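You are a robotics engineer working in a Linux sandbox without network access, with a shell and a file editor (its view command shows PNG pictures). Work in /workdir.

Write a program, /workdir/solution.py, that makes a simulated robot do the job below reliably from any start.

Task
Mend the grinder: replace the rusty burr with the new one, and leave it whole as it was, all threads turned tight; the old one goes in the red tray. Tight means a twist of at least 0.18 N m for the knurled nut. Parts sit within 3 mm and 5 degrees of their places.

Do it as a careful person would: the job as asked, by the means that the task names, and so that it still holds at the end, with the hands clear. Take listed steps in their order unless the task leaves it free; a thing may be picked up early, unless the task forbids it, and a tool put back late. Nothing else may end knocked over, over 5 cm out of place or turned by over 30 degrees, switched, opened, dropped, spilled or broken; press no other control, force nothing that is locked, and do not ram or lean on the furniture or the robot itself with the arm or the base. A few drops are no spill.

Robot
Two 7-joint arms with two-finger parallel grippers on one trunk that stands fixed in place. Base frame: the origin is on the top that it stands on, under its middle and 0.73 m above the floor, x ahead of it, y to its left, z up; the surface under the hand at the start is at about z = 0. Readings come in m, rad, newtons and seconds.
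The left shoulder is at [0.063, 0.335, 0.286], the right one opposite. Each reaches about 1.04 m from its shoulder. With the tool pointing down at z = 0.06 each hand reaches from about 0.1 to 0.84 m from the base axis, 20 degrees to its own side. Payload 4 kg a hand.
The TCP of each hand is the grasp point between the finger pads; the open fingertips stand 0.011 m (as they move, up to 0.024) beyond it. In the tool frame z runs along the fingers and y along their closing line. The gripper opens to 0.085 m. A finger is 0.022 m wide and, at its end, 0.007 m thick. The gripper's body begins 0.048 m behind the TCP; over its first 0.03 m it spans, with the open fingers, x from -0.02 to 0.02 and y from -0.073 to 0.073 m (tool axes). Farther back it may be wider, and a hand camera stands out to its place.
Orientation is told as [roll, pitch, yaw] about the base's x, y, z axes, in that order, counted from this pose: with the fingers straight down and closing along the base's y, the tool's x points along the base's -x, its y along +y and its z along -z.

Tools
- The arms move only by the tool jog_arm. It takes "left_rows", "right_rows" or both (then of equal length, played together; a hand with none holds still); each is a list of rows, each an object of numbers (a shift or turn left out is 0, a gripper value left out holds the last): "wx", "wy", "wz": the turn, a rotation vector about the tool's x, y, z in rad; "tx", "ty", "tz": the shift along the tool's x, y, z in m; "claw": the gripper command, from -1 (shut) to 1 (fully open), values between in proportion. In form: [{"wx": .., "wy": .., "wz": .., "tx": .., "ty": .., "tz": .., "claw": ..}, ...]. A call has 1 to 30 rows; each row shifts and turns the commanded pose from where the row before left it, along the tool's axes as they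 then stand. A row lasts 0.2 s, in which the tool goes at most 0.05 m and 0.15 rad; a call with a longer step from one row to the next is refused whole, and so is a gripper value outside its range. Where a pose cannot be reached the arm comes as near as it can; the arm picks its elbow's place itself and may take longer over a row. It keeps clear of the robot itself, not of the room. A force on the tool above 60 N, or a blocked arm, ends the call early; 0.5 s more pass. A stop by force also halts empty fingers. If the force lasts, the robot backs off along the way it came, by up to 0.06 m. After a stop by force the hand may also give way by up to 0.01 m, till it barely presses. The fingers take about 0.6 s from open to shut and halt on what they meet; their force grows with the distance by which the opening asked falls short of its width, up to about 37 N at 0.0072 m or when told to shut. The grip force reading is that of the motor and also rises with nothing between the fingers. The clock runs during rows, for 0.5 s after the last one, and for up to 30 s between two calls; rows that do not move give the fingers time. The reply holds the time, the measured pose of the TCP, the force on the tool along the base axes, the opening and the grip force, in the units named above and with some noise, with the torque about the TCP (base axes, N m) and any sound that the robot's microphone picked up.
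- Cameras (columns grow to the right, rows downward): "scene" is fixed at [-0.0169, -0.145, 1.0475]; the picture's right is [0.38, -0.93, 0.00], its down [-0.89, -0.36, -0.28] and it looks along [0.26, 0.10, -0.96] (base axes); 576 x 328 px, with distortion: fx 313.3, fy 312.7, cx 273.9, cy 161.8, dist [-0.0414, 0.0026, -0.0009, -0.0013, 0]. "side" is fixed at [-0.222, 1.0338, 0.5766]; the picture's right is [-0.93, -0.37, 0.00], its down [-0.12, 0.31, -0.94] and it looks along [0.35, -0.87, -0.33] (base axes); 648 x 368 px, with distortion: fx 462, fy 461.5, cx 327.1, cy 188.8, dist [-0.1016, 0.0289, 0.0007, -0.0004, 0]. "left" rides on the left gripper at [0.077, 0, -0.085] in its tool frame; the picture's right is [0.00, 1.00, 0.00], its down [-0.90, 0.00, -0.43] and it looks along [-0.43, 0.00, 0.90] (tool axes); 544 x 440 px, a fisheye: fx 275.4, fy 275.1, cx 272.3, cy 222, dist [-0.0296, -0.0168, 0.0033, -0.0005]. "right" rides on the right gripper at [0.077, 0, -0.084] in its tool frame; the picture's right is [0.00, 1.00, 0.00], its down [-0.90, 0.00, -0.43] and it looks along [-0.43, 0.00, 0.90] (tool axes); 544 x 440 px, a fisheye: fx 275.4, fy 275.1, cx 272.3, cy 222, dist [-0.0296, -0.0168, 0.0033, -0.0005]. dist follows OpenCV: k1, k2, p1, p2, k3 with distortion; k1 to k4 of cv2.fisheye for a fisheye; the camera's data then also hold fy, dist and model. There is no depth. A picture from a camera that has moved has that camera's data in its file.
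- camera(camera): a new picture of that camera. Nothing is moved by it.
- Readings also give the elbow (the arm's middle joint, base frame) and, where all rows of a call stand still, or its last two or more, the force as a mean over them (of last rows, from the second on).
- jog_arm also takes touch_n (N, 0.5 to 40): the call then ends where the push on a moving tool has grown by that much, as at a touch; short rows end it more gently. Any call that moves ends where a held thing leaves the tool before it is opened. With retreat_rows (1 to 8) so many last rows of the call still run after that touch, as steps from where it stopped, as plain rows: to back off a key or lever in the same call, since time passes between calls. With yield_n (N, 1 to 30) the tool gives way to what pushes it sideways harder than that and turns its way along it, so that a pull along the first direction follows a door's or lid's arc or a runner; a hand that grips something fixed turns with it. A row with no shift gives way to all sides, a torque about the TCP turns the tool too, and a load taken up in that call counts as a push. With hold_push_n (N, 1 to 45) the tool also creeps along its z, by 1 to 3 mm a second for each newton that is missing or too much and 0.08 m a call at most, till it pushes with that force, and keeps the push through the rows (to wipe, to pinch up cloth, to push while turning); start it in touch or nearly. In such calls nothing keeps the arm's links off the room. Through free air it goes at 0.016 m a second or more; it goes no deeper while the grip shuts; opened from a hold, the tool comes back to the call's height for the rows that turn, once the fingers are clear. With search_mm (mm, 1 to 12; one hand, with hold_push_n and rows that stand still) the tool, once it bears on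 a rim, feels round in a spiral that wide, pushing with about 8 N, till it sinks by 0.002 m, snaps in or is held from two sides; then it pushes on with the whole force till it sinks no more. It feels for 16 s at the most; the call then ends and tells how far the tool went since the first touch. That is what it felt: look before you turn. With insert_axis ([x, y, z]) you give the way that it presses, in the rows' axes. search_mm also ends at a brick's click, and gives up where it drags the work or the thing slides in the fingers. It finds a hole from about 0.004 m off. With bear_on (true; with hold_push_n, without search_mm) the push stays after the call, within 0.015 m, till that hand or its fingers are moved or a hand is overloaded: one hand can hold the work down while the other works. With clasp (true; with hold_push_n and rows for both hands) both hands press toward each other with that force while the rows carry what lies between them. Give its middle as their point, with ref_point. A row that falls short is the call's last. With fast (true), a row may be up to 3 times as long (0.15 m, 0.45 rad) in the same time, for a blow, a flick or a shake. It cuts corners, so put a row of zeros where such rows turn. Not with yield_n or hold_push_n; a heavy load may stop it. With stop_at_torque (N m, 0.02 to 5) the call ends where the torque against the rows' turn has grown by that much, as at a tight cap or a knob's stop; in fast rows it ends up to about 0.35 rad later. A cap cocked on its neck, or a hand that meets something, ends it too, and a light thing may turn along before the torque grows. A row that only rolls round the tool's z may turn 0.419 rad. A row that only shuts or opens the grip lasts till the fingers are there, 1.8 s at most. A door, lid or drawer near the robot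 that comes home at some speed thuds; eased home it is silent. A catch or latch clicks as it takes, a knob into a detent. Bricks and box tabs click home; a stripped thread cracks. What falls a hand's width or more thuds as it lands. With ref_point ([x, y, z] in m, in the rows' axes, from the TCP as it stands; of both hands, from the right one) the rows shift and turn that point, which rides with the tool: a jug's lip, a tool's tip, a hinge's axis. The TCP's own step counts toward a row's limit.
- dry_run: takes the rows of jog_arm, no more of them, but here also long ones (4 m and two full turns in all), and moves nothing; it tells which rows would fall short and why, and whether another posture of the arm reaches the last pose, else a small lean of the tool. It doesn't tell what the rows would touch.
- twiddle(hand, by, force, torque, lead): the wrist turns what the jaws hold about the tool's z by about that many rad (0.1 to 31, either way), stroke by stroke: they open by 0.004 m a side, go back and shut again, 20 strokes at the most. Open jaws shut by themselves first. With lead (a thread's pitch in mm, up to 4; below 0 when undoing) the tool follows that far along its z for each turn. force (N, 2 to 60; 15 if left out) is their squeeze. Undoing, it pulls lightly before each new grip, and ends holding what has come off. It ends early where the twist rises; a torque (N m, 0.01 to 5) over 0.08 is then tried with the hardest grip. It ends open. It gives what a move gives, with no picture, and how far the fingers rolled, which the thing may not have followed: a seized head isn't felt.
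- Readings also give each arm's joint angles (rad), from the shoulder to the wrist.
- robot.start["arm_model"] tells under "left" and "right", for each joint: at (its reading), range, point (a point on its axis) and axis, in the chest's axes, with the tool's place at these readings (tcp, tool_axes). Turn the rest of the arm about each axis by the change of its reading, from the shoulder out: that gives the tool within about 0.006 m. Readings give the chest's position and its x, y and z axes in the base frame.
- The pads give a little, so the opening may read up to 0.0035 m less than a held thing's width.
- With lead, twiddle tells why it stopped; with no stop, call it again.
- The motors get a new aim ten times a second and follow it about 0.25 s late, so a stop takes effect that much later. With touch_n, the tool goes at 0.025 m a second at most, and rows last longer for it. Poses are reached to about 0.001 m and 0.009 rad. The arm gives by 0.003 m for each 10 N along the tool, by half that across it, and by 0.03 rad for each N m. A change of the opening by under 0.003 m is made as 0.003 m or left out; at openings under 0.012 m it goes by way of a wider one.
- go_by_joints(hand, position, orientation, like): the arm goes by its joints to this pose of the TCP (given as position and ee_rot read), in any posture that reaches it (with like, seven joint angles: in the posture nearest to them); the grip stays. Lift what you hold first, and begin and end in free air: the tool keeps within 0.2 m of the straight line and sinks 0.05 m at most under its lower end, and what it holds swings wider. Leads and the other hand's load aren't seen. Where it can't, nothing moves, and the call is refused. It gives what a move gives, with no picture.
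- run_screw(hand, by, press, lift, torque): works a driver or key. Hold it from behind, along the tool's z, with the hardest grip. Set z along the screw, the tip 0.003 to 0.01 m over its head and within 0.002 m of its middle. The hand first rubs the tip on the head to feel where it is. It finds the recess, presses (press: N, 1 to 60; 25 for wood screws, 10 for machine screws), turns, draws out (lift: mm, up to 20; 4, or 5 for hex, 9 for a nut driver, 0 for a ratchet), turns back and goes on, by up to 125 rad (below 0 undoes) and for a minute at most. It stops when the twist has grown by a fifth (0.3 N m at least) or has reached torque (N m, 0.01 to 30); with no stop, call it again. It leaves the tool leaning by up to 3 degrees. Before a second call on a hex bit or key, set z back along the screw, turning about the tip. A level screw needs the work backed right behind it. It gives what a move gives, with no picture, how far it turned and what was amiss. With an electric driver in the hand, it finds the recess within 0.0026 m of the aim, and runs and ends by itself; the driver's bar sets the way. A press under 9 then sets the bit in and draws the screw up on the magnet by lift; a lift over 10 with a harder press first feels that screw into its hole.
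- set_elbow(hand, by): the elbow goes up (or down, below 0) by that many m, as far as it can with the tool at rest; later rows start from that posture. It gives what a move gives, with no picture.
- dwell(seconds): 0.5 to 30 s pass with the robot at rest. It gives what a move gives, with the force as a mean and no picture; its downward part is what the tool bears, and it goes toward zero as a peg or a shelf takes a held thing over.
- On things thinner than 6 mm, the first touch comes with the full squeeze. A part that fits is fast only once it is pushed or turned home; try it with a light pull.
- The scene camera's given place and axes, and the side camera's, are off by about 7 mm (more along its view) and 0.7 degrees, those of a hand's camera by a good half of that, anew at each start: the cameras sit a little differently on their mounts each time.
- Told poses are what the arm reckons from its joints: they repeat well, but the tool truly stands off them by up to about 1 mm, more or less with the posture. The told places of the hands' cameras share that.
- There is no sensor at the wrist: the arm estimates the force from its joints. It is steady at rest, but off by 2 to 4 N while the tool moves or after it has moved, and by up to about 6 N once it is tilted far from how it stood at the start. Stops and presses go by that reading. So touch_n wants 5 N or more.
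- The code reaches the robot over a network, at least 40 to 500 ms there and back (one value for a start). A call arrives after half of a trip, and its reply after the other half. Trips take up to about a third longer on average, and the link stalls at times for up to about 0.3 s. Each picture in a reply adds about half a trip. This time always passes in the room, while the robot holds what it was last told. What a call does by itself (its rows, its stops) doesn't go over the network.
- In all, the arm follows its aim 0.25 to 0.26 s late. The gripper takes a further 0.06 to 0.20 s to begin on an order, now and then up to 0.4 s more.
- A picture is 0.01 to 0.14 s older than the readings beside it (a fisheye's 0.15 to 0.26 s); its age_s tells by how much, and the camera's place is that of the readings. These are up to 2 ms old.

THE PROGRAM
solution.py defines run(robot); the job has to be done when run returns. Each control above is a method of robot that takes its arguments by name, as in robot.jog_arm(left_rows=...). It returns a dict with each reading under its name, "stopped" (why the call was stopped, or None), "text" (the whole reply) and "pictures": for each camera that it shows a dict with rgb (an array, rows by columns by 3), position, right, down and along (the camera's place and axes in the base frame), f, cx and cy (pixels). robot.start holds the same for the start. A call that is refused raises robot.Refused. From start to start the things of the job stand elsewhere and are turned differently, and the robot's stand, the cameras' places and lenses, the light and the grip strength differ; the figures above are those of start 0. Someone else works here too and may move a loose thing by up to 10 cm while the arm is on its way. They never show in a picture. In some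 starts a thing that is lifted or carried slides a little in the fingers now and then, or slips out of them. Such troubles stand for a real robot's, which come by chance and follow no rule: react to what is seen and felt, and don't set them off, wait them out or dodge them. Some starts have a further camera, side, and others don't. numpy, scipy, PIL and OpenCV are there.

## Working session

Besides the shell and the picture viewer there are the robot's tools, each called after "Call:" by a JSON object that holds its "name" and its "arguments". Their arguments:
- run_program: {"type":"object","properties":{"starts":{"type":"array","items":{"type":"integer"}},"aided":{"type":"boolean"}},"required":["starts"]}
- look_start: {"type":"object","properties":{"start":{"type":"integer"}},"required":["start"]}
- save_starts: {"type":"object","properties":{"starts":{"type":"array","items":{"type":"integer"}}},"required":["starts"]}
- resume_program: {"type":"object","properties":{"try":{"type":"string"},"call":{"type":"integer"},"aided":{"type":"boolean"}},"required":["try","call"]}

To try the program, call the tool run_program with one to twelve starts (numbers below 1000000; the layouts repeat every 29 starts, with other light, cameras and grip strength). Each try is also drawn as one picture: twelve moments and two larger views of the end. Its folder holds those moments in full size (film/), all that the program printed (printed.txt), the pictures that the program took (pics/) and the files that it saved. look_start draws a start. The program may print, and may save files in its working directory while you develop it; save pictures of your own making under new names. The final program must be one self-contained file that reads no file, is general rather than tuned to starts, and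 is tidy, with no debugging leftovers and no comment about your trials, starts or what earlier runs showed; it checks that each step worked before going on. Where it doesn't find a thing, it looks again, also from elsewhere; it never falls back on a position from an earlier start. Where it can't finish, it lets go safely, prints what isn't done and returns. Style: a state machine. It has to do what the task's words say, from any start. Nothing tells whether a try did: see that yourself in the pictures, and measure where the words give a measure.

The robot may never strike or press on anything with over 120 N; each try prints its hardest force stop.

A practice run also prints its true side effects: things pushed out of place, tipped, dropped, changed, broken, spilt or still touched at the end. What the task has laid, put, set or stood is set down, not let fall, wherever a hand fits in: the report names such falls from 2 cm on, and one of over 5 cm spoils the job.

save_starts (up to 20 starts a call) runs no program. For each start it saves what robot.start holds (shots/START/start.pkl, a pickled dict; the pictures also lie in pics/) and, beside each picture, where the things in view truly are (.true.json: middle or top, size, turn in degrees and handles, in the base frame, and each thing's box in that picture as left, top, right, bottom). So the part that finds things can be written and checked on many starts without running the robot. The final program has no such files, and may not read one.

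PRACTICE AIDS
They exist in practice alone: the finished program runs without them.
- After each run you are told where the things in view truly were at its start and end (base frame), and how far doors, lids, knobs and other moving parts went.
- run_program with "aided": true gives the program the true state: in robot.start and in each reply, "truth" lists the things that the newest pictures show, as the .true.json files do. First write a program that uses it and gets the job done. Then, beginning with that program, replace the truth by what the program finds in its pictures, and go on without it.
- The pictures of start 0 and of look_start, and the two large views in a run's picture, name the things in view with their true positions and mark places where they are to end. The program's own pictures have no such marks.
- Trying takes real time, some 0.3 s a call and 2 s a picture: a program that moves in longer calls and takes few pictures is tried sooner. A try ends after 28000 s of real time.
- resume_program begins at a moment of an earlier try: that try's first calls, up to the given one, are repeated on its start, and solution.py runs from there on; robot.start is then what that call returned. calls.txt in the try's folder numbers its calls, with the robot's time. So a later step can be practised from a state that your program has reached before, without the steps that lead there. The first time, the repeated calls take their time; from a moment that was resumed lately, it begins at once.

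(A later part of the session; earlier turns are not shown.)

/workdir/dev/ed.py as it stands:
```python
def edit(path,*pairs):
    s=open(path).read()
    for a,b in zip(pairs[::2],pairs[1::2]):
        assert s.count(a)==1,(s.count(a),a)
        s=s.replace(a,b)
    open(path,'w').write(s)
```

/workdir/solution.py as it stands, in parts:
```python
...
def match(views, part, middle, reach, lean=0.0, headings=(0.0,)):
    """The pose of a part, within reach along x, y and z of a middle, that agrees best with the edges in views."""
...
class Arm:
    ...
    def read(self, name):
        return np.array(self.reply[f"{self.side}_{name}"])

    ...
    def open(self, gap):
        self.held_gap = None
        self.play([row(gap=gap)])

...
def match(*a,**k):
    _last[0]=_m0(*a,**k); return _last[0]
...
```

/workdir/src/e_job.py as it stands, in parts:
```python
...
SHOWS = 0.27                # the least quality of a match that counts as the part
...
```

```bash
cd /workdir && sed -n 360,720p src/e_job.py; cat dev/dbg.py dev/drop.py build.py
```

```text
        for pose in self.route(position, axes)[:-1]:
            self.arm.move(*pose)
        self.arm.reach(position, axes, gap=gap, **options)

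    def carry(self, foot, heading):
        axes = hand_axes(heading, self.hold.tilt)
        self.travel(foot - axes @ self.hold.offset, axes)

    def come_down(self, part, position, axes, way):
        """Bring the open fingers down round a part to a pose, feeling for the last of the way."""
        self.travel(position + UP * way, axes, gap=opening(part), step=0.025)
        if self.arm.lift(position[2] - self.arm.position[2], step=0.005, touch_n=12):
            self.lying[part].sure = False
            raise Trouble(f"the fingers met something on the way to the {part.name}")

    def lift_off(self, place):
        """Lift a part off the shaft. The crank and the nut are taken from straight above."""
        part = place.part
        if part in (CRANK, NUT):
            heading = handy(place.heading)
            hold = Hold.intended(part, 0.0, wrap(place.heading - heading) if part is CRANK else 0.0)
            foot = place.foot + self.roll_axis - self.axis
        else:
            heading, hold, foot = self.heading, Hold.intended(part, TILT), place.foot
        axes = hand_axes(heading, hold.tilt)
        self.travel(foot + UP * 0.04 - axes @ hold.offset, axes, gap=opening(part))
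        self.arm.reach(foot - axes @ hold.offset, axes, 0.0005, step=0.02)
        self.arm.shut(part.width)
        self.take(hold)
        self.gauge()
        self.arm.lift(0.02, step=0.005)
        self.arm.lift(self.travel_height() - self.arm.position[2], step=0.02)

    def set_down(self, spot, heading):
        """Lower the held part till it rests with its foot over a spot, and let it go."""
        hold, part = self.hold, self.hold.part
        z = spot[2] + part.foot_height(hold.lean)
        self.carry(at_height(spot, z + 0.03), heading)
        self.gauge()
        self.slide_down(z)
        if self.held_foot()[2] > z + 0.012:
            self.gauge()
        if not -0.005 < self.held_foot()[2] - z < (0.012 if hold.sure else 0.025):
            raise Trouble(f"the {part.name} does not come to rest where it should")
        foot = at_height(self.held_foot(), spot[2] + part.foot_height(hold.settled))
        self.lying[part] = Place(part, foot, heading + hold.turn, hold.settled, hold.sure)
        self.let_go()

    def slide_down(self, z):
        """Lower the held part till it touches, slowly near the height where it should."""
        for _ in range(4):
            way = self.held_foot()[2] - z
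            if way > 0.007 and self.arm.lift(0.005 - way, step=0.004, touch_n=7):
                continue
            if not self.arm.lift(z - 0.008 - self.held_foot()[2], step=0.0012, touch_n=5):
                return
            if self.held_foot()[2] < z + 0.0025:
                return

    def let_go(self):
        part, self.hold = self.hold.part, None
        self.arm.open(opening(part))
        self.arm.lift(0.02, step=0.01)

    def comes_up(self):
        """Pull lightly at what is held; tells whether it follows."""
        before = self.arm.position[2]
        if not self.arm.lift(0.007, step=0.0007, touch_n=6):
            return True
        self.arm.lift(before - self.arm.position[2])
        return False

    def round_nut(self, z, twist=-STROKE / 2):
        """Set the open, upright fingers round the nut, by default with the wrist rolled to its clockwise end."""
        if not self.arm.upright or apart(self.axis, self.arm.position) > 0.005:
            self.travel(self.upright(NUT, CLEAR), hand_axes(handy(self.heading), 0.0))
        self.arm.open(NUT.width + 0.01)
        self.arm.roll_to(twist)
        self.arm.reach(self.upright(NUT, z), self.arm.plumb, 0.0005, step=0.015)

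    def withdraw(self):
        """Set down what is held and take the hand well clear."""
        if self.hold:
            self.put_aside()
        self.arm.open(max(self.arm.gap, 0.05))
        self.arm.lift(0.32 - self.arm.position[2])

    # ---- looking

    def look(self):
        picture = self.robot.camera(camera="right")["pictures"]["right"]
        camera = np.stack([picture[key] for key in ("right", "down", "along")])
        self.tool_in_camera.append(camera @ np.column_stack([self.arm.axes, self.arm.position - picture["position"]]))
        return View(picture, self.mount)

    def gauge(self):
        """Measure where the held part sits in the hand, and how far it has slid since it was taken."""
        hold = self.hold
        if not hold.in_view:
            return
        view, part = self.look(), hold.part
        picture = view.picture
        tool = np.stack([picture[key] for key in ("right", "down", "along")], 1) @ np.median(self.tool_in_camera, 0)
        axes, position = tool[:, :3], tool[:, 3] + picture["position"]
        foot = position + axes @ grasp_offset(part, TILT)
        error = view.apparent_height(part.circles, foot, part.height - part.hold) - foot[2]
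        hold.bias = error if hold.bias is None else hold.bias
        if 0.002 < hold.bias - error < part.height - part.hold:
            foot = foot + UP * (error - hold.bias)
        seen = view.find(part.circles, foot, 0.005)
        if seen.support > 0.5:
            hold.offset = axes.T @ (seen.foot - position)

    def nut_height(self):
        """How far the nut stands above its tight place, from a slanting view of it on the shaft."""
        view = self.look()
        fits = [view.fit(NUT.circles, self.roll_axis + UP * z, free=UP[None])
                for z in np.arange(NUT_HOME - 0.001, NUT.seat + 0.002, 0.001)]
        return max(fits, key=lambda seen: seen.support).foot[2] - NUT_HOME

    def look_at_grinder(self, gap=0.06):
        """Look straight down the shaft with the empty hand, and follow the grinder if it has been moved."""
        for _ in range(3):
            self.travel(at_height(self.axis, 0.225), hand_axes(self.heading, TILT), gap=max(gap, 0.06))
            view = self.look()
            seen = view.find(BASE_CIRCLES, self.axis, 0.12)
            shift = seen.foot - self.axis
            if seen.support > 0.5 and np.linalg.norm(shift) < 0.002:
                self.axis = self.axis + 0.3 * shift
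                return view
            if seen.support > 0.5:
                self.axis, self.roll_axis = self.axis + shift, self.roll_axis + shift
        raise Trouble("the grinder is not where it was seen")

    def match_on_shaft(self, part):
        """The best match for a part on or a little over its seat, seen from above and at a slant."""
        views = [self.look_at_grinder(opening(part))]
        self.travel(at_height(self.axis + 0.04 * level(self.heading), 0.225), hand_axes(self.heading, 0.0))
        views.append(self.look())
        seen = match(views, part, self.axis + UP * (part.seat + part.height / 2 + 0.006), (0.006, 0.006, 0.008))
        if part is CRANK:
            seen.place.heading, _ = views[0].crank_heading(seen.place.foot)
        return seen

    def check_seated(self, part):
        seen = self.match_on_shaft(part)
        print("SEATED", part.name, round(seen.quality, 2), np.round(1000 * (seen.place.foot - self.axis - UP * part.seat), 1))

    def look_round(self):
        """Yield a view from each lookout."""
        for x, y, degrees in LOOKOUTS:
            self.travel(np.array([x, y, 0.30]), hand_axes(np.radians(degrees), TILT), gap=None if self.hold else FULL_GAP)
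            yield self.look()

    def note_trays(self, views):
        def middle(colour, side, known):
            middles = [seen for seen in (view.square(colour, side) for view in views) if seen is not None]
            return np.median(middles, 0) if middles else known

        self.tray, self.dish = middle(is_red, TRAY_SIDE, self.tray), middle(is_blue, DISH_SIDE, self.dish)

    def find_tray(self):
        """See where the red tray stands now: from here, or else from the lookouts."""
        for view in chain([self.look()], self.look_round()):
            tray = view.square(is_red, TRAY_SIDE)
            if tray is not None:
                self.tray = tray
                return
        raise Trouble("the red tray was not found")

    def changed_spots(self):
        """The spots of the table that have changed most since the start, apart from those that are accounted for."""
        self.arm.go_home()
        views = list(self.look_round())
        self.note_trays(views)
        changes, points = zip(*(view.changes(first) for view, first in zip(views, self.first_views)))
        change, points = np.sort(changes, 0)[-2:].prod(0), points[0]
        known = [(*self.axis[:2], 0.045, 1.0), *(post for place in self.lying.values() for post in place.posts())]
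        free = on_table(points) & (room_at(points, known) > 0.004)
        peaks = free & (change == cv2.dilate(change, np.ones((21, 21))))
        return points[peaks][np.argsort(-change[peaks])[:6]]

    def views_of(self, spot, wish):
        """Views of a spot on the table from above and at a slant, as far as the hand has room."""
        views, heights = [], np.array([0.10, 0.14, 0.19, 0.25])[:, None, None]
        for tilts in (np.array([TILT, 0.4]), np.array([SCOOP / 2, 0.0])):
            axes = np.broadcast_to(hand_axes(ALL_HEADINGS[:, None], tilts), (len(heights), len(ALL_HEADINGS), 2, 3, 3))
            tools = at_height(spot, 0.0) + heights[..., None] * UP + np.zeros(axes.shape[:-1])
            room = hand_room(tools, axes, FULL_GAP, self.posts(), self.front())
            costs = crowding(room, 0.008) + 3 * heights + (0.0, 0.1) + 0.05 * abs(ALL_HEADINGS - wish)[:, None]
            best = self.best_pose(tools, axes, costs)
            if best is not None:
                self.travel(tools[best], axes[best], gap=FULL_GAP)
                views.append(self.look())
        return views

    def examine(self, part, spot):
        """Look closely at what rests near a spot. If it is this part, note and tell its place."""
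        place = self.lying.get(part)
        for _ in range(3):
            views = self.views_of(spot, handy(place.heading) if place and place.on_side else self.heading)
            if not views:
                return None
            floor = at_height(spot, self.floor_at(spot))
            seen = match_resting(views, part, floor, 0.08 if part is CRANK else 0.03)
            if seen.quality < SHOWS or not self.is_it(seen, views):
                return None
            place, spot = seen.place, seen.place.middle
            if apart(spot, floor) < 0.02 and self.floor_at(spot) == floor[2]:
                break
        self.lying[part] = place
        return place

    def is_it(self, seen, views):
        """Whether a match is the part that it is meant to be, and no other loose one."""
        place, part = seen.place, seen.place.part
        if part is CRANK:
            place.heading, clearness = views[0].crank_heading(place.foot)
            return clearness > 20
        floor = at_height(place.middle, self.floor_at(place.middle))
        for other in self.lying:
            if other.profile != part.profile and match_resting(views, other, floor, other.radius).evidence > seen.evidence:
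                return False
        if part.profile == CONE:
            body = place.foot + 0.01 * place.axis + 0.006 * grid(*[(-1, 0, 1)] * 3)
            return (np.mean([view.share(is_brown, body) for view in views]) > 0.4) == (part is OLD_BURR)
        return True

    def close_look(self, place):
        """Check from just above that a part stands near its place. If so, note and tell exactly where."""
        view, part = self.look(), place.part
        seen = match([view], part, place.middle, (0.024, 0.024, 0.0))
        if seen.quality < SHOWS:
            return None
        foot = view.fit(part.circles, seen.place.foot).foot
        heading = view.crank_heading(foot)[0] if part is CRANK else place.heading
        self.lying[part] = Place(part, foot, heading, sure=place.sure)
        return self.lying[part]

    # ---- planning

    def floor_at(self, point):
        return TRAY_FLOOR if apart(point, self.dish) < 0.04 or apart(point, self.tray) < 0.05 else 0.0

    def front(self):
        """The x up to which the table surely reaches."""
        return max(TABLE[1, 0], self.axis[0] + 0.11)

    def posts(self, foot=None, part=None):
        """What stands in the way, as upright posts; without a part at a foot and what it stands on or in."""
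        posts = list(ROBOT_POSTS)
        if foot is None or foot[2] < 0.05:
            posts += [(*self.axis[:2], *shape) for shape in ((0.057, 0.012), (0.048, 0.06), (0.03, 0.15), (0.014, 0.19))]
            if CRANK in self.stack:
                posts += Place(CRANK, self.axis + UP * CRANK.seat, self.crank_heading).posts()
        for middle, radius, top in ((self.tray, 0.075, 0.022), (self.dish, 0.06, 0.012)):
            if foot is None or apart(foot, middle) > 0.8 * radius:
                posts.append((*middle[:2], radius, top))
        for other, place in self.lying.items():
            posts += place.posts()[1 if other is part else 0:]
        return posts

    def best_pose(self, tools, axes, costs):
        """The index of the cheapest hand pose that the arm can go to, or None. Those like a failed one cost more."""
        axes = np.broadcast_to(axes, (*tools.shape, 3))
        marks = np.concatenate([tools + axes @ WRIST, tools + axes @ CAMERA], -1)

        def like(mark):
            return np.linalg.norm(marks - mark, axis=-1) < 0.04

        costs = costs + sum(0.5 * like(mark) for mark in self.failed)
        for _ in range(40):
            best = np.unravel_index(costs.argmin(), costs.shape)
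            if costs[best] == np.inf:
                break
            if self.arm.can_go(self.route(tools[best], axes[best])):
                self.planned = marks[best]
                return best
            costs[like(marks[best])] = np.inf
        return None

    def best_heading(self, hold, foot, wish, headings=HEADINGS, least=-np.inf):
        """The heading at which the hand has most room to hold a part at a foot, or None."""
        axes = hand_axes(headings, hold.tilt)
        tools = foot - axes @ hold.offset
        room = hand_room(tools, axes, opening(hold.part), self.posts(foot, hold.part), self.front())
        best = self.best_pose(tools, axes, crowding(room, least) + 0.05 * abs(headings - wish))
        return None if best is None else headings[best]

    def tray_heading(self):
        heading = self.best_heading(self.hold, at_height(self.tray, TRAY_FLOOR), np.radians(150))
        if heading is None:
            raise Trouble("the red tray is out of reach")
        return heading

    def grasp_heading(self, place):
        """The heading at which the tilted hand can take a part as intended, or None."""
        heading = unwound(place.heading)
        headings = np.array([heading]) if place.part is CRANK else HEADINGS
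        if place.lean or not HEADINGS[0] - 0.2 < headings[0] < HEADINGS[-1] + 0.2:
            return None
        return self.best_heading(Hold.intended(place.part, TILT), place.foot, self.heading, headings, 0.004)

    def loose_grasp(self, place):
        """Some grasp of a part: the hand's position, axes and tilt, the part's turn from it and how far to tip it."""
        part, tilts = place.part, np.array([SCOOP, -0.09, 0.35, TILT])
        directed = place.on_side or part is CRANK
        turns = np.array([[0.0], [np.pi]]) if directed else np.zeros((len(ALL_HEADINGS), 1))
        headings = unwound(place.heading - turns) if directed else ALL_HEADINGS[:, None]
        axes = hand_axes(headings, tilts)
        point = place.foot + place.axis * (part.hold + 0.01 * np.sin(place.lean))
        lowest = max(self.floor_at(point) + 0.002, point[2] - 0.0115 * place.lean)
        heights = lowest + FINGER * abs(np.sin(tilts))
        tools = at_height(point, 0.0) + heights[:, None] * UP - fingertips(part) * axes[..., 2]
        tippings = (TIPPED - tilts) * ((tilts < 0) & (turns == 0) & (place.lean > 0) & (part is not OLD_BURR))
        room = hand_room(tools, axes, opening(part), self.posts(place.foot, part), self.front())
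        high_grip = place.on_side * np.maximum(heights + 0.004 - point[2], 0)
        best = self.best_pose(tools, axes, crowding(room, -0.012) + 100 * high_grip - 0.3 * tippings
                              + 0.03 * abs(headings - self.heading) + 0.02 * abs(tilts))
        if best is None:
            raise Trouble(f"the hand cannot get at the {part.name}")
        return tools[best], axes[best], tilts[best[1]], turns[best[0], 0], tippings[best]

    def free_spot(self):
        """A spot near the grinder, and the hand's heading there, with room to set the held part down and take it again."""
        hold, part, posts = self.hold, self.hold.part, self.posts()
        spots = grid(np.arange(0.15, self.front() - 0.075, 0.02), np.arange(-0.32, 0.32, 0.02), [0.0])[:, None]
        headings = ALL_HEADINGS if hold.turn else HEADINGS[::2]
        later, later_tilt = unwound(headings + hold.turn), SCOOP if hold.settled else TILT
        axes, later_axes = hand_axes(headings, hold.tilt), hand_axes(later, later_tilt)
        tools = spots + UP * part.foot_height(hold.lean) - axes @ hold.offset
        room = np.minimum(hand_room(tools, axes, opening(part), posts, self.front()),
                          hand_room(spots - later_axes @ grasp_offset(part, later_tilt), later_axes,
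                                    opening(part), posts, self.front()))
        spare = room_at(spots, posts) - part.radius - (0.03 if hold.lean else 0.0)
        if part is CRANK:
            spare = np.minimum(spare, room_at(spots + KNOB_OUT * level(later), posts) - KNOB_RADIUS)
        awkward = abs(later - later.clip(HEADINGS[0], HEADINGS[-1]))
        best = self.best_pose(tools, axes, apart(spots, self.axis) + 0.08 * abs(later - self.heading) + 2 * awkward
                              + crowding(room, 0.0) + crowding(spare - 0.02))
        if best is None:
            raise Trouble(f"there is no free spot for the {part.name}")
        return spots[best[0], 0], headings[best[1]]


def run(robot):
    job = Job(robot)
    try:
        job.run()
    except GiveUp as reason:
        print(f"not finished: {reason}")
        try:
            job.withdraw()
        except (Trouble, robot.Refused) as trouble:
            print(f"the hand is not clear: {trouble}")


# ================= development wrapper =================
import pickle as _pk, builtins as _bi, time as _tm
_run=run
_LOG=open('log.txt','w')
def _p(t): _LOG.write(t.replace(', ',',').replace("'",'')+'\n'); _LOG.flush()
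def print(*a):
    t=' '.join(map(str,a)); _p('!! '+t)
    if not t.startswith('SEATED'): _bi.print(t[:70])
def _short(t):
    return ' | '.join(l for l in t.split('\n') if l and not l.startswith(('left_','right_','chest','time_s','right joints allow','left joints allow','truth')))[:420]
class _Proxy:
    def __init__(s,r):
        s._r=r; s.start=r.start; s.Refused=r.Refused; s.n=0; s.last=r.start; s.job=None; s.state=''; s.calls=0; s.T={}
    def __getattr__(s,name):
        f=getattr(s._r,name)
        def g(**k):
            o=f(**k); s.calls+=1
            if name=='dry_run':
                if 'every row is in reach' not in o['text']: _p(f"  #{s.calls} dry{len(k['right_rows'])} "+o['text'][:200].replace('\n',' | '))
                return o
            if name=='camera':
                P=dict(o['pictures'][k['camera']]); j=s.job; s.n+=1
                rgb=P.pop('rgb'); tag=f'v{s.n:03d}'
                cv2.imwrite(tag+'.png',rgb[...,::-1])
                st=dict(state=s.state,held=j.hold and j.hold.part.name,mount=j.mount,axis=j.axis,roll_axis=j.roll_axis,offset=j.hold and j.hold.offset,stack=[p.name for p in j.stack],missing=j.missing and j.missing.name,lying={p.name:(v.foot,v.heading,v.lean) for p,v in j.lying.items()})
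                _pk.dump((P,{a:b for a,b in s.last.items() if a not in('pictures','truth')},o.get('truth'),st),open(tag+'.pkl','wb'))
                ch=''
                for t in o.get('truth') or []:
                    c=t.get('centre') or t.get('top'); key=(tuple(c),t.get('yaw'),t.get('tilt'))
                    old=s.T.get(t['name'])
                    if old is not None and (max(abs(np.subtract(old[0],key[0])))>0.0015 or abs((old[1] or 0)-(key[1] or 0))>1 or old[2]!=key[2]): s.T[t['name']]=key; ch+=f" {t['name']}{list(c)} y{t.get('yaw')} t{t.get('tilt')};"
                    s.T.setdefault(t['name'],key)
                _p(f'  #{s.calls} {tag}'+ch)
                return o
            if 'right_position' in o:
                s.last=o; rows=k.get('right_rows') or k.get('left_rows') or []
                ex={a:b for a,b in k.items() if not a.endswith('_rows')} if name!='go_by_joints' else ''
                A=Rotation.from_euler("xyz",o['right_ee_rot']).as_matrix()@np.diag([-1.0,1.0,-1.0])
                e=f"h{np.degrees(heading_of(A)):.0f} t{np.degrees(np.arcsin(A[2,0])):.0f}"
                stp=o['stopped']; stp='' if not stp else ' TOUCH' if 'as much as was asked' in stp else ' STOP:'+_short(o['text'])
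                _p(f"  #{s.calls} {o['time_s']:.0f}s {name[:4].replace('jog_','')}{len(rows) or ''} {ex or ''} {(np.array(o['right_position'])*1e3).round(1).tolist()} {e} F{np.round(o['right_contact_force']).astype(int).tolist()} g{o['right_finger_gap']*1e3:.1f} q{np.round(o['right_joint angles'],1)[[0,1,2,6]].tolist()}"+stp+(' >>'+_short(o['text']) if (not stp and _short(o['text']) not in('','stopped: None','stopped: no')) else ''))
            return o
        return g
def _wrap(cls,name,fmt):
    f=getattr(cls,name)
    def g(self,*a,**k):
        r=f(self,*a,**k); t=fmt(self,a,r)
        if t: _p('   .'+name+' '+t)
        return r
    g.__name__=name; setattr(cls,name,g)
def _mm(x): return (np.asarray(x)*1e3).round(1).tolist()
def _pl(p): return f'{p.part.name} {_mm(p.middle)} h{np.degrees(p.heading):.0f} l{np.degrees(p.lean):.0f}' if p else 'None'
def _ma(m): return f'{_pl(m.place)} q{m.quality:.2f} e{m.evidence:.0f}'
_wrap(View,'crank_heading',lambda s,a,r:f'{np.degrees(r[0]):.1f} {r[1]:.0f}')
_wrap(View,'share',lambda s,a,r:f'{r:.2f}')
_wrap(Job,'gauge',lambda s,a,r:s.hold.in_view and f'{_mm(s.arm.axes@(s.hold.offset-grasp_offset(s.hold.part,s.hold.tilt)))} b{s.hold.bias*1e3:.1f}')
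_wrap(Job,'nut_height',lambda s,a,r:f'{r*1e3:.2f}')
_wrap(Job,'free_spot',lambda s,a,r:f'{_mm(r[0])} {np.degrees(r[1]):.0f}')
_wrap(Job,'changed_spots',lambda s,a,r:f'{(r[:,:2]*1e3).round().astype(int).tolist()}')
_wrap(Job,'match_on_shaft',lambda s,a,r:_ma(r))
_wrap(Job,'close_look',lambda s,a,r:_pl(r)+f' q{_last[0].quality:.2f}')
_wrap(Job,'loose_grasp',lambda s,a,r:f'{_mm(r[0])} h{np.degrees(heading_of(r[1])):.0f} t{np.degrees(r[2]):.0f} turn{r[3]:.1f} tip{np.degrees(r[4]):.0f}')
_wrap(Job,'slide_down',lambda s,a,r:f'{(s.held_foot()[2]-a[0])*1e3:+.1f}')
_wrap(Job,'find_tray',lambda s,a,r:f'{_mm(s.tray)}')
_last=[None]; _m0=match; _m1=match_resting
def match(*a,**k):
    _last[0]=_m0(*a,**k); return _last[0]
def match_resting(*a,**k):
    r=_m1(*a,**k); _p('   .resting '+_ma(r)); return r
def _state(name):
    f=getattr(Job,name)
    def g(self):
        self.robot.state=name
        _p(f"== {name} held={self.hold and self.hold.part.name} top={self.stack[-1].name if self.stack else None} call {self.robot.calls}")
        _pk.dump(_plain(self),open(f'job{self.robot.calls:04d}.pkl','wb'))
        if name=='calibrate': _pk.dump([({k:x for k,x in v.picture.items() if k!='rgb'},cv2.imencode('.png',v.picture['rgb'])[1].tobytes()) for v in self.first_views],open('first.pkl','wb'))
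        return f(self)
    g.__name__=name; setattr(Job,name,g)
_PARTS={p.name:p for p in (OLD_BURR,*STACK)}
def _plain(j):
    d={k:v for k,v in j.__dict__.items() if k not in('robot','arm','first_views') and not callable(v)}
    d['stack']=[p.name for p in j.stack]; d['missing']=j.missing and j.missing.name
    d['hold']=j.hold and dict(j.hold.__dict__,part=j.hold.part.name)
    d['lying']=[dict(v.__dict__,part=p.name) for p,v in j.lying.items()]; d['held_gap']=j.arm.held_gap
    return d
for _n in STATES_DBG: _state(_n)
_init=Job.__init__
def _i(self,robot):
    _init(self,robot); robot.job=self
    if RESUME is not None:
        d=_pk.loads(RESUME[0]); d['stack']=[_PARTS[n] for n in d['stack']]; d['missing']=_PARTS.get(d['missing'])
        d['hold']=d['hold'] and Hold(**dict(d['hold'],part=_PARTS[d['hold']['part']]))
        d['lying']={_PARTS[v['part']]:Place(**dict(v,part=_PARTS[v['part']])) for v in d['lying']}
        self.arm.held_gap=d.pop('held_gap'); self.__dict__.update(d); self.survey=self.choose
        self.first_views=[View(dict(P,rgb=cv2.imdecode(np.frombuffer(b,np.uint8),1)),self.mount) for P,b in _pk.loads(RESUME[1])]
        open('first.pkl','wb').write(RESUME[1])
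Job.__init__=_i
def run(robot):
    _run(_Proxy(robot))
# ---- practice only: let go of the carried part now and then, to exercise the recovery
_play=Arm.play
def _dropping(self,rows,**options):
    j=self.robot.job; R=self.robot.__dict__
    if 'rng' not in R:
        R['rng']=np.random.default_rng(int(abs(self.robot.start['right_position'][0])*1e4)+DROP_SEED); R['drops']=0
    if j.hold and self.held_gap and not options and len(rows)>=4 and R['drops']<DROP_MAX and j.hold.part.name in DROP_PARTS and R['rng'].random()<DROP_P*min(len(rows),12)/10:
        R['drops']+=1; k=int(R['rng'].integers(0,len(rows)-2)); rows=[dict(r) for r in rows]+[row(),row(),row()]
        for r in rows: r.pop('claw',None)
        rows[k].update(claw=row(gap=self.held_gap+0.008)['claw']); rows[k+3].update(claw=-1.0); rows+=[row()]*2
        print('DROP',j.hold.part.name,self.robot.state)
    return _play(self,rows,**options)
Arm.play=_dropping
DROP_SEED=0; DROP_MAX=3; DROP_P=0.16; DROP_PARTS=('nut','lid','hopper','ring burr','rusty burr','new burr')
import sys
src=''.join(open('/workdir/src/'+f).read() for f in ('a_head.py','b_view.py','c_arm.py','d_room.py','e_job.py'))
open('/workdir/dev/main.py','w').write(src)
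a=sys.argv[1:]
if a and a[0]!='final':
    res=[x for x in a if x.endswith('.pkl')]; extra=[x for x in a if x.endswith('.py')]
    src+='\nRESUME=%r\n'%((open(res[0],'rb').read(),open(res[0].rsplit('/',1)[0]+'/first.pkl','rb').read()) if res else None,)
    import re
    body=src.split('# ---- states')[1].split('# ---- steps')[0]
    src+='STATES_DBG=%r\n'%[n for n in re.findall(r'def (\w+)\(self\)',body) if n!='choose']
    src+=open('/workdir/dev/dbg.py').read()
    for e in extra: src+='\n'+open(e).read()
open('/workdir/solution.py','w').write(src)
```

```bash
cd /workdir && python - <<'E'
import sys; sys.path.insert(0,'dev')
from ed import edit
edit('src/e_job.py',"""        seen = match([view], part, place.middle, (0.024, 0.024, 0.0))
        if seen.quality < SHOWS:""","""        seen = match([view], part, place.middle, (0.024, 0.024, 0.0))
        if seen.quality < 0.8 * SHOWS:""")
E
python build.py dbg && python -c "import ast;ast.parse(open('solution.py').read())"
```

```text
(no output)
```

Call:
{"name": "run_program", "arguments": {"starts": [1,3,6,11,12,13], "aided": true}}

```text
start 1: the program ran to its end; ended at 1259 s after 1758 calls; force stops 0; side effects: none; picture: runs/015_start1/film.png
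truly, at the start (base frame, m): iron spice grinder middle [0.321, 0.101, 0.089], turned 73.0 degrees; new burr middle [0.247, 0.255, 0.019], turned -85.0 degrees; ring burr middle [0.321, 0.101, 0.082], turned 73.0 degrees; brass hopper middle [0.321, 0.101, 0.112], turned 73.0 degrees; hopper lid middle [0.321, 0.101, 0.14], turned 73.0 degrees; grinder crank middle [0.332, 0.137, 0.17], turned 73.0 degrees; knurled nut middle [0.321, 0.101, 0.172], turned 73.0 degrees; scrap top [0.227, -0.277, 0.004], turned -107.0 degrees; grinder leaflet middle [0.602, -0.03, 0.303], turned -90.0 degrees; coffee mill drawer middle [0.64, 0.243, 0.214], slid to -0.0 (shut 0.0, open 0.07); coffee mill middle [0.64, 0.27, 0.253], turned 0.0 degrees; coffee mill crank middle [0.698, 0.27, 0.358], turned to -0.0 degrees (shut 0.0, open 360.0); blue spares dish middle [0.247, 0.255, 0.006], turned -85.0 degrees; red tray middle [0.227, -0.277, 0.011], turned -107.0 degrees
truly, at the end (base frame, m): iron spice grinder middle [0.322, 0.101, 0.089], turned 73.0 degrees; new burr middle [0.322, 0.1, 0.085], turned -45.0 degrees; ring burr middle [0.322, 0.1, 0.082], turned 76.0 degrees; brass hopper middle [0.322, 0.1, 0.112], turned 75.0 degrees; hopper lid middle [0.321, 0.1, 0.14], turned 40.0 degrees; grinder crank middle [0.332, 0.136, 0.17], turned 74.0 degrees; knurled nut middle [0.322, 0.101, 0.172], turned -146.0 degrees; rusty burr middle [0.224, -0.279, 0.019], turned 114.0 degrees; scrap top [0.227, -0.277, 0.004], turned -107.0 degrees; grinder leaflet middle [0.602, -0.03, 0.303], turned -90.0 degrees; pepper mill crank middle [0.635, 0.51, 0.314], turned to 0.0 degrees (shut 0.0, open 360.0); pepper mill middle [0.6, 0.51, 0.23], turned 0.0 degrees; blue spares dish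 middle [0.247, 0.255, 0.006], turned -85.0 degrees; coffee mill drawer middle [0.64, 0.243, 0.214], slid to -0.0 (shut 0.0, open 0.07); coffee mill middle [0.64, 0.27, 0.253], turned 0.0 degrees
truly, parts that move: coffee mill drawer slides from 0 (shut) to 70 (open) mm: -0 at the start, -0 to -0 on the way, -0 at the end; coffee mill crank turns from 0 (shut) to 360 (open) degrees: -0 at the start, -0 to -0 on the way, -0 at the end; pepper mill crank turns from 0 (shut) to 360 (open) degrees: 0 at the start, 0 to 0 on the way, 0 at the end
pick_up: the fingers shut to 0 mm, not 15 mm
pick_up: the fingers shut to 0 mm, not 15 mm
pick_up: the fingers shut to 0 mm, not 15 mm
pick_up: the new burr is not where it was
search: the new burr was not found
pick_up: the fingers shut to 20 mm, not 53 mm
pick_up: the lid is not where it was
search: the lid was not found
done

start 3: the program ran to its end; ended at 601 s after 413 calls; force stops 0; side effects: none; picture: runs/015_start3/film.png
truly, at the start (base frame, m): iron spice grinder middle [0.318, -0.028, 0.089], turned 107.0 degrees; new burr middle [0.224, 0.248, 0.019], turned -105.0 degrees; ring burr middle [0.318, -0.028, 0.082], turned 107.0 degrees; brass hopper middle [0.318, -0.028, 0.112], turned 107.0 degrees; hopper lid middle [0.318, -0.028, 0.14], turned 107.0 degrees; grinder crank middle [0.306, 0.008, 0.17], turned 107.0 degrees; knurled nut middle [0.318, -0.028, 0.172], turned 107.0 degrees; scrap top [0.209, -0.283, 0.004], turned -108.0 degrees; grinder leaflet middle [0.549, -0.026, 0.303], turned -90.0 degrees; coffee mill crank middle [0.648, 0.27, 0.358], turned to -0.0 degrees (shut 0.0, open 360.0); coffee mill drawer middle [0.59, 0.243, 0.214], slid to -0.0 (shut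 0.0, open 0.07); coffee mill middle [0.59, 0.27, 0.253], turned 0.0 degrees; red tray middle [0.209, -0.283, 0.011], turned -108.0 degrees
truly, at the end (base frame, m): iron spice grinder middle [0.317, -0.028, 0.089], turned 107.0 degrees; new burr middle [0.317, -0.028, 0.085], turned -105.0 degrees; ring burr middle [0.317, -0.028, 0.082], turned 103.0 degrees; brass hopper middle [0.317, -0.029, 0.112], turned 108.0 degrees; hopper lid middle [0.317, -0.028, 0.14], turned 107.0 degrees; grinder crank middle [0.306, 0.008, 0.17], turned 107.0 degrees; knurled nut middle [0.317, -0.028, 0.172], turned -115.0 degrees; rusty burr middle [0.207, -0.286, 0.019], turned 148.0 degrees; scrap top [0.209, -0.283, 0.004], turned -108.0 degrees; grinder leaflet middle [0.549, -0.026, 0.303], turned -90.0 degrees; pepper mill crank middle [0.585, 0.51, 0.314], turned to 0.0 degrees (shut 0.0, open 360.0); pepper mill middle [0.55, 0.51, 0.23], turned 0.0 degrees; coffee mill crank middle [0.648, 0.27, 0.358], turned to -0.0 degrees (shut 0.0, open 360.0); coffee mill middle [0.59, 0.27, 0.253], turned 0.0 degrees; coffee mill drawer middle [0.59, 0.243, 0.214], slid to -0.0 (shut 0.0, open 0.07); red tray middle [0.209, -0.283, 0.011], turned -108.0 degrees
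truly, parts that move: coffee mill crank turns from 0 (shut) to 360 (open) degrees: -0 at the start, -0 to -0 on the way, -0 at the end; coffee mill drawer slides from 0 (shut) to 70 (open) mm: -0 at the start, -0 to -0 on the way, -0 at the end; pepper mill crank turns from 0 (shut) to 360 (open) degrees: 0 at the start, 0 to 0 on the way, 0 at the end
done

start 6: the program ran to its end; ended at 1985 s after 1913 calls; force stops 0; side effects: none; picture: runs/015_start6/film.png
truly, at the start (base frame, m): iron spice grinder middle [0.279, 0.005, 0.089], turned 92.0 degrees; new burr middle [0.255, 0.25, 0.019], turned -78.0 degrees; ring burr middle [0.279, 0.005, 0.082], turned 92.0 degrees; brass hopper middle [0.279, 0.005, 0.112], turned 92.0 degrees; hopper lid middle [0.279, 0.005, 0.14], turned 92.0 degrees; grinder crank middle [0.278, 0.043, 0.17], turned 92.0 degrees; knurled nut middle [0.279, 0.005, 0.172], turned 92.0 degrees; scrap top [0.248, -0.276, 0.004], turned -113.0 degrees; grinder leaflet middle [0.603, -0.03, 0.303], turned -89.0 degrees; red tray middle [0.248, -0.276, 0.011], turned -113.0 degrees; coffee mill drawer middle [0.64, 0.243, 0.214], slid to -0.0 (shut 0.0, open 0.07); coffee mill crank middle [0.698, 0.27, 0.358], turned to -0.0 degrees (shut 0.0, open 360.0); coffee mill middle [0.64, 0.27, 0.253], turned 0.0 degrees
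truly, at the end (base frame, m): iron spice grinder middle [0.279, 0.005, 0.089], turned 92.0 degrees; new burr middle [0.255, 0.25, 0.019], turned -78.0 degrees; ring burr middle [0.28, 0.005, 0.082], turned 92.0 degrees; brass hopper middle [0.28, 0.005, 0.112], turned 92.0 degrees; hopper lid middle [0.28, 0.005, 0.141], turned 92.0 degrees; grinder crank middle [0.04, 0.249, 0.013], turned -31.0 degrees; knurled nut middle [0.25, -0.119, 0.008], turned -89.0 degrees; scrap top [0.248, -0.276, 0.004], turned -113.0 degrees; grinder leaflet middle [0.603, -0.03, 0.303], turned -89.0 degrees; pepper mill crank middle [0.635, 0.51, 0.314], turned to 0.0 degrees (shut 0.0, open 360.0); pepper mill middle [0.6, 0.51, 0.23], turned 0.0 degrees; red tray middle [0.248, -0.276, 0.011], turned -113.0 degrees; blue spares dish middle [0.255, 0.25, 0.006], turned -78.0 degrees; coffee mill middle [0.64, 0.27, 0.253], turned 0.0 degrees; coffee mill drawer middle [0.64, 0.243, 0.214], slid to -0.0 (shut 0.0, open 0.07)
truly, parts that move: coffee mill drawer slides from 0 (shut) to 70 (open) mm: -0 at the start, -0 to -0 on the way, -0 at the end; coffee mill crank turns from 0 (shut) to 360 (open) degrees: -0 at the start, -0 to -0 on the way, -0 at the end; pepper mill crank turns from 0 (shut) to 360 (open) degrees: 0 at the start, 0 to 0 on the way, 0 at the end
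put_aside: the part left the fingers
search: the crank was not found
search: the crank was not found
search: the crank was not found
search: the crank was not found
search: the crank was not found
search: the crank was not found
search: the crank was not found
search: the crank was not found
search: the crank was not found
search: the crank was not found
search: the crank was not found
search: the crank was not found
search: the crank was not found
search: the crank was not found
search: the crank was not found
search: the crank was not found
search: the crank was not found
search: the crank was not found
search: the crank was not found
search: the crank was not found
not finished: too many setbacks

start 11: the program ran to its end; ended at 781 s after 482 calls; force stops 0; side effects: none; picture: runs/015_start11/film.png
truly, at the start (base frame, m): iron spice grinder middle [0.324, -0.004, 0.089], turned 93.0 degrees; new burr middle [0.214, 0.282, 0.019], turned -87.0 degrees; ring burr middle [0.324, -0.004, 0.082], turned 93.0 degrees; brass hopper middle [0.324, -0.004, 0.112], turned 93.0 degrees; hopper lid middle [0.324, -0.004, 0.14], turned 93.0 degrees; grinder crank middle [0.322, 0.034, 0.17], turned 93.0 degrees; knurled nut middle [0.324, -0.004, 0.172], turned 93.0 degrees; scrap top [0.209, -0.289, 0.004], turned -79.0 degrees; grinder leaflet middle [0.552, -0.03, 0.303], turned -89.0 degrees; coffee mill drawer middle [0.59, 0.243, 0.214], slid to -0.0 (shut 0.0, open 0.07); coffee mill middle [0.59, 0.27, 0.253], turned 0.0 degrees; coffee mill crank middle [0.648, 0.27, 0.358], turned to -0.0 degrees (shut 0.0, open 360.0); blue spares dish middle [0.214, 0.282, 0.006], turned -87.0 degrees; red tray middle [0.209, -0.289, 0.011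], turned -79.0 degrees
truly, at the end (base frame, m): iron spice grinder middle [0.324, -0.003, 0.089], turned 93.0 degrees; new burr middle [0.324, -0.004, 0.085], turned -88.0 degrees; ring burr middle [0.324, -0.003, 0.082], turned 94.0 degrees; brass hopper middle [0.324, -0.003, 0.112], turned 108.0 degrees; hopper lid middle [0.324, -0.003, 0.14], turned 86.0 degrees; grinder crank middle [0.323, 0.034, 0.17], turned 92.0 degrees; knurled nut middle [0.324, -0.003, 0.172], turned -118.0 degrees; rusty burr middle [0.206, -0.291, 0.019], turned 142.0 degrees; scrap top [0.209, -0.289, 0.004], turned -79.0 degrees; grinder leaflet middle [0.552, -0.03, 0.303], turned -89.0 degrees; pepper mill crank middle [0.585, 0.51, 0.314], turned to 0.0 degrees (shut 0.0, open 360.0); pepper mill middle [0.55, 0.51, 0.23], turned 0.0 degrees; coffee mill drawer middle [0.59, 0.243, 0.214], slid to -0.0 (shut 0.0, open 0.07); coffee mill crank middle [0.648, 0.27, 0.358], turned to -0.0 degrees (shut 0.0, open 360.0); coffee mill middle [0.59, 0.27, 0.253], turned 0.0 degrees; red tray middle [0.209, -0.289, 0.011], turned -79.0 degrees
truly, parts that move: coffee mill drawer slides from 0 (shut) to 70 (open) mm: -0 at the start, -0 to -0 on the way, -0 at the end; coffee mill crank turns from 0 (shut) to 360 (open) degrees: -0 at the start, -0 to -0 on the way, -0 at the end; pepper mill crank turns from 0 (shut) to 360 (open) degrees: 0 at the start, 0 to 0 on the way, 0 at the end
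pick_up: the hopper is not where it was
done

start 12: the program ran to its end; ended at 700 s after 414 calls; force stops 0; side effects: none; picture: runs/015_start12/film.png
truly, at the start (base frame, m): iron spice grinder middle [0.229, 0.014, 0.089], turned 88.0 degrees; new burr middle [0.204, 0.244, 0.019], turned -107.0 degrees; ring burr middle [0.229, 0.014, 0.082], turned 88.0 degrees; brass hopper middle [0.229, 0.014, 0.112], turned 88.0 degrees; hopper lid middle [0.229, 0.014, 0.14], turned 88.0 degrees; grinder crank middle [0.23, 0.052, 0.17], turned 88.0 degrees; knurled nut middle [0.229, 0.014, 0.172], turned 88.0 degrees; scrap top [0.185, -0.3, 0.004], turned -102.0 degrees; grinder leaflet middle [0.555, -0.035, 0.303], turned -90.0 degrees; coffee mill crank middle [0.648, 0.27, 0.358], turned to -0.0 degrees (shut 0.0, open 360.0); coffee mill drawer middle [0.59, 0.243, 0.214], slid to -0.0 (shut 0.0, open 0.07); coffee mill middle [0.59, 0.27, 0.253], turned 0.0 degrees; red tray middle [0.185, -0.3, 0.011], turned -102.0 degrees; sponge middle [0.72, 0.17, 0.186], turned 170.0 degrees
truly, at the end (base frame, m): iron spice grinder middle [0.23, 0.014, 0.089], turned 89.0 degrees; new burr middle [0.23, 0.014, 0.085], turned -106.0 degrees; ring burr middle [0.23, 0.015, 0.082], turned 88.0 degrees; brass hopper middle [0.23, 0.014, 0.112], turned 94.0 degrees; hopper lid middle [0.23, 0.015, 0.14], turned 89.0 degrees; grinder crank middle [0.231, 0.052, 0.17], turned 88.0 degrees; knurled nut middle [0.23, 0.014, 0.172], turned -127.0 degrees; rusty burr middle [0.185, -0.302, 0.019], turned 129.0 degrees; scrap top [0.185, -0.3, 0.004], turned -102.0 degrees; pepper mill crank middle [0.585, 0.51, 0.314], turned to 0.0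 degrees (shut 0.0, open 360.0); pepper mill middle [0.55, 0.51, 0.23], turned 0.0 degrees; grinder leaflet middle [0.555, -0.035, 0.303], turned -90.0 degrees; blue spares dish middle [0.204, 0.244, 0.006], turned -107.0 degrees; coffee mill crank middle [0.648, 0.27, 0.358], turned to -0.0 degrees (shut 0.0, open 360.0); coffee mill middle [0.59, 0.27, 0.253], turned 0.0 degrees; coffee mill drawer middle [0.59, 0.243, 0.214], slid to -0.0 (shut 0.0, open 0.07)
truly, parts that move: coffee mill crank turns from 0 (shut) to 360 (open) degrees: -0 at the start, -0 to -0 on the way, -0 at the end; coffee mill drawer slides from 0 (shut) to 70 (open) mm: -0 at the start, -0 to -0 on the way, -0 at the end; pepper mill crank turns from 0 (shut) to 360 (open) degrees: 0 at the start, 0 to 0 on the way, 0 at the end
done

start 13: the program ran to its end; ended at 731 s after 451 calls; force stops 0; side effects: none; picture: runs/015_start13/film.png
truly, at the start (base frame, m): iron spice grinder middle [0.278, 0.049, 0.089], turned 101.0 degrees; new burr middle [0.228, 0.284, 0.019], turned -87.0 degrees; ring burr middle [0.278, 0.049, 0.082], turned 101.0 degrees; brass hopper middle [0.278, 0.049, 0.112], turned 101.0 degrees; hopper lid middle [0.278, 0.049, 0.14], turned 101.0 degrees; grinder crank middle [0.27, 0.086, 0.17], turned 101.0 degrees; knurled nut middle [0.278, 0.049, 0.172], turned 101.0 degrees; scrap top [0.195, -0.282, 0.004], turned -115.0 degrees; grinder leaflet middle [0.557, -0.025, 0.303], turned -90.0 degrees; coffee mill crank middle [0.648, 0.27, 0.358], turned to -0.0 degrees (shut 0.0, open 360.0); coffee mill drawer middle [0.59, 0.243, 0.214], slid to -0.0 (shut 0.0, open 0.07); coffee mill middle [0.59, 0.27, 0.253],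 turned 0.0 degrees; red tray middle [0.195, -0.282, 0.011], turned -115.0 degrees; pepper mill crank middle [0.585, 0.51, 0.314], turned to 0.0 degrees (shut 0.0, open 360.0)
truly, at the end (base frame, m): iron spice grinder middle [0.277, 0.049, 0.089], turned 101.0 degrees; new burr middle [0.277, 0.049, 0.085], turned -92.0 degrees; ring burr middle [0.277, 0.049, 0.082], turned 101.0 degrees; brass hopper middle [0.277, 0.049, 0.112], turned 100.0 degrees; hopper lid middle [0.277, 0.048, 0.14], turned 99.0 degrees; grinder crank middle [0.27, 0.086, 0.17], turned 100.0 degrees; knurled nut middle [0.277, 0.049, 0.172], turned -125.0 degrees; rusty burr middle [0.2, -0.288, 0.019], turned 141.0 degrees; scrap top [0.195, -0.282, 0.004], turned -115.0 degrees; grinder leaflet middle [0.557, -0.025, 0.303], turned -90.0 degrees; pepper mill crank middle [0.585, 0.51, 0.314], turned to 0.0 degrees (shut 0.0, open 360.0); pepper mill middle [0.55, 0.51, 0.23], turned 0.0 degrees; coffee mill drawer middle [0.59, 0.243, 0.214], slid to -0.0 (shut 0.0, open 0.07); coffee mill crank middle [0.648, 0.27, 0.358], turned to -0.0 degrees (shut 0.0, open 360.0); blue spares dish middle [0.228, 0.284, 0.006], turned -87.0 degrees; coffee mill middle [0.59, 0.27, 0.253], turned 0.0 degrees
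truly, parts that move: coffee mill crank turns from 0 (shut) to 360 (open) degrees: -0 at the start, -0 to -0 on the way, -0 at the end; coffee mill drawer slides from 0 (shut) to 70 (open) mm: -0 at the start, -0 to -0 on the way, -0 at the end; pepper mill crank turns from 0 (shut) to 360 (open) degrees: 0 at the start, 0 to 0 on the way, 0 at the end
done
```

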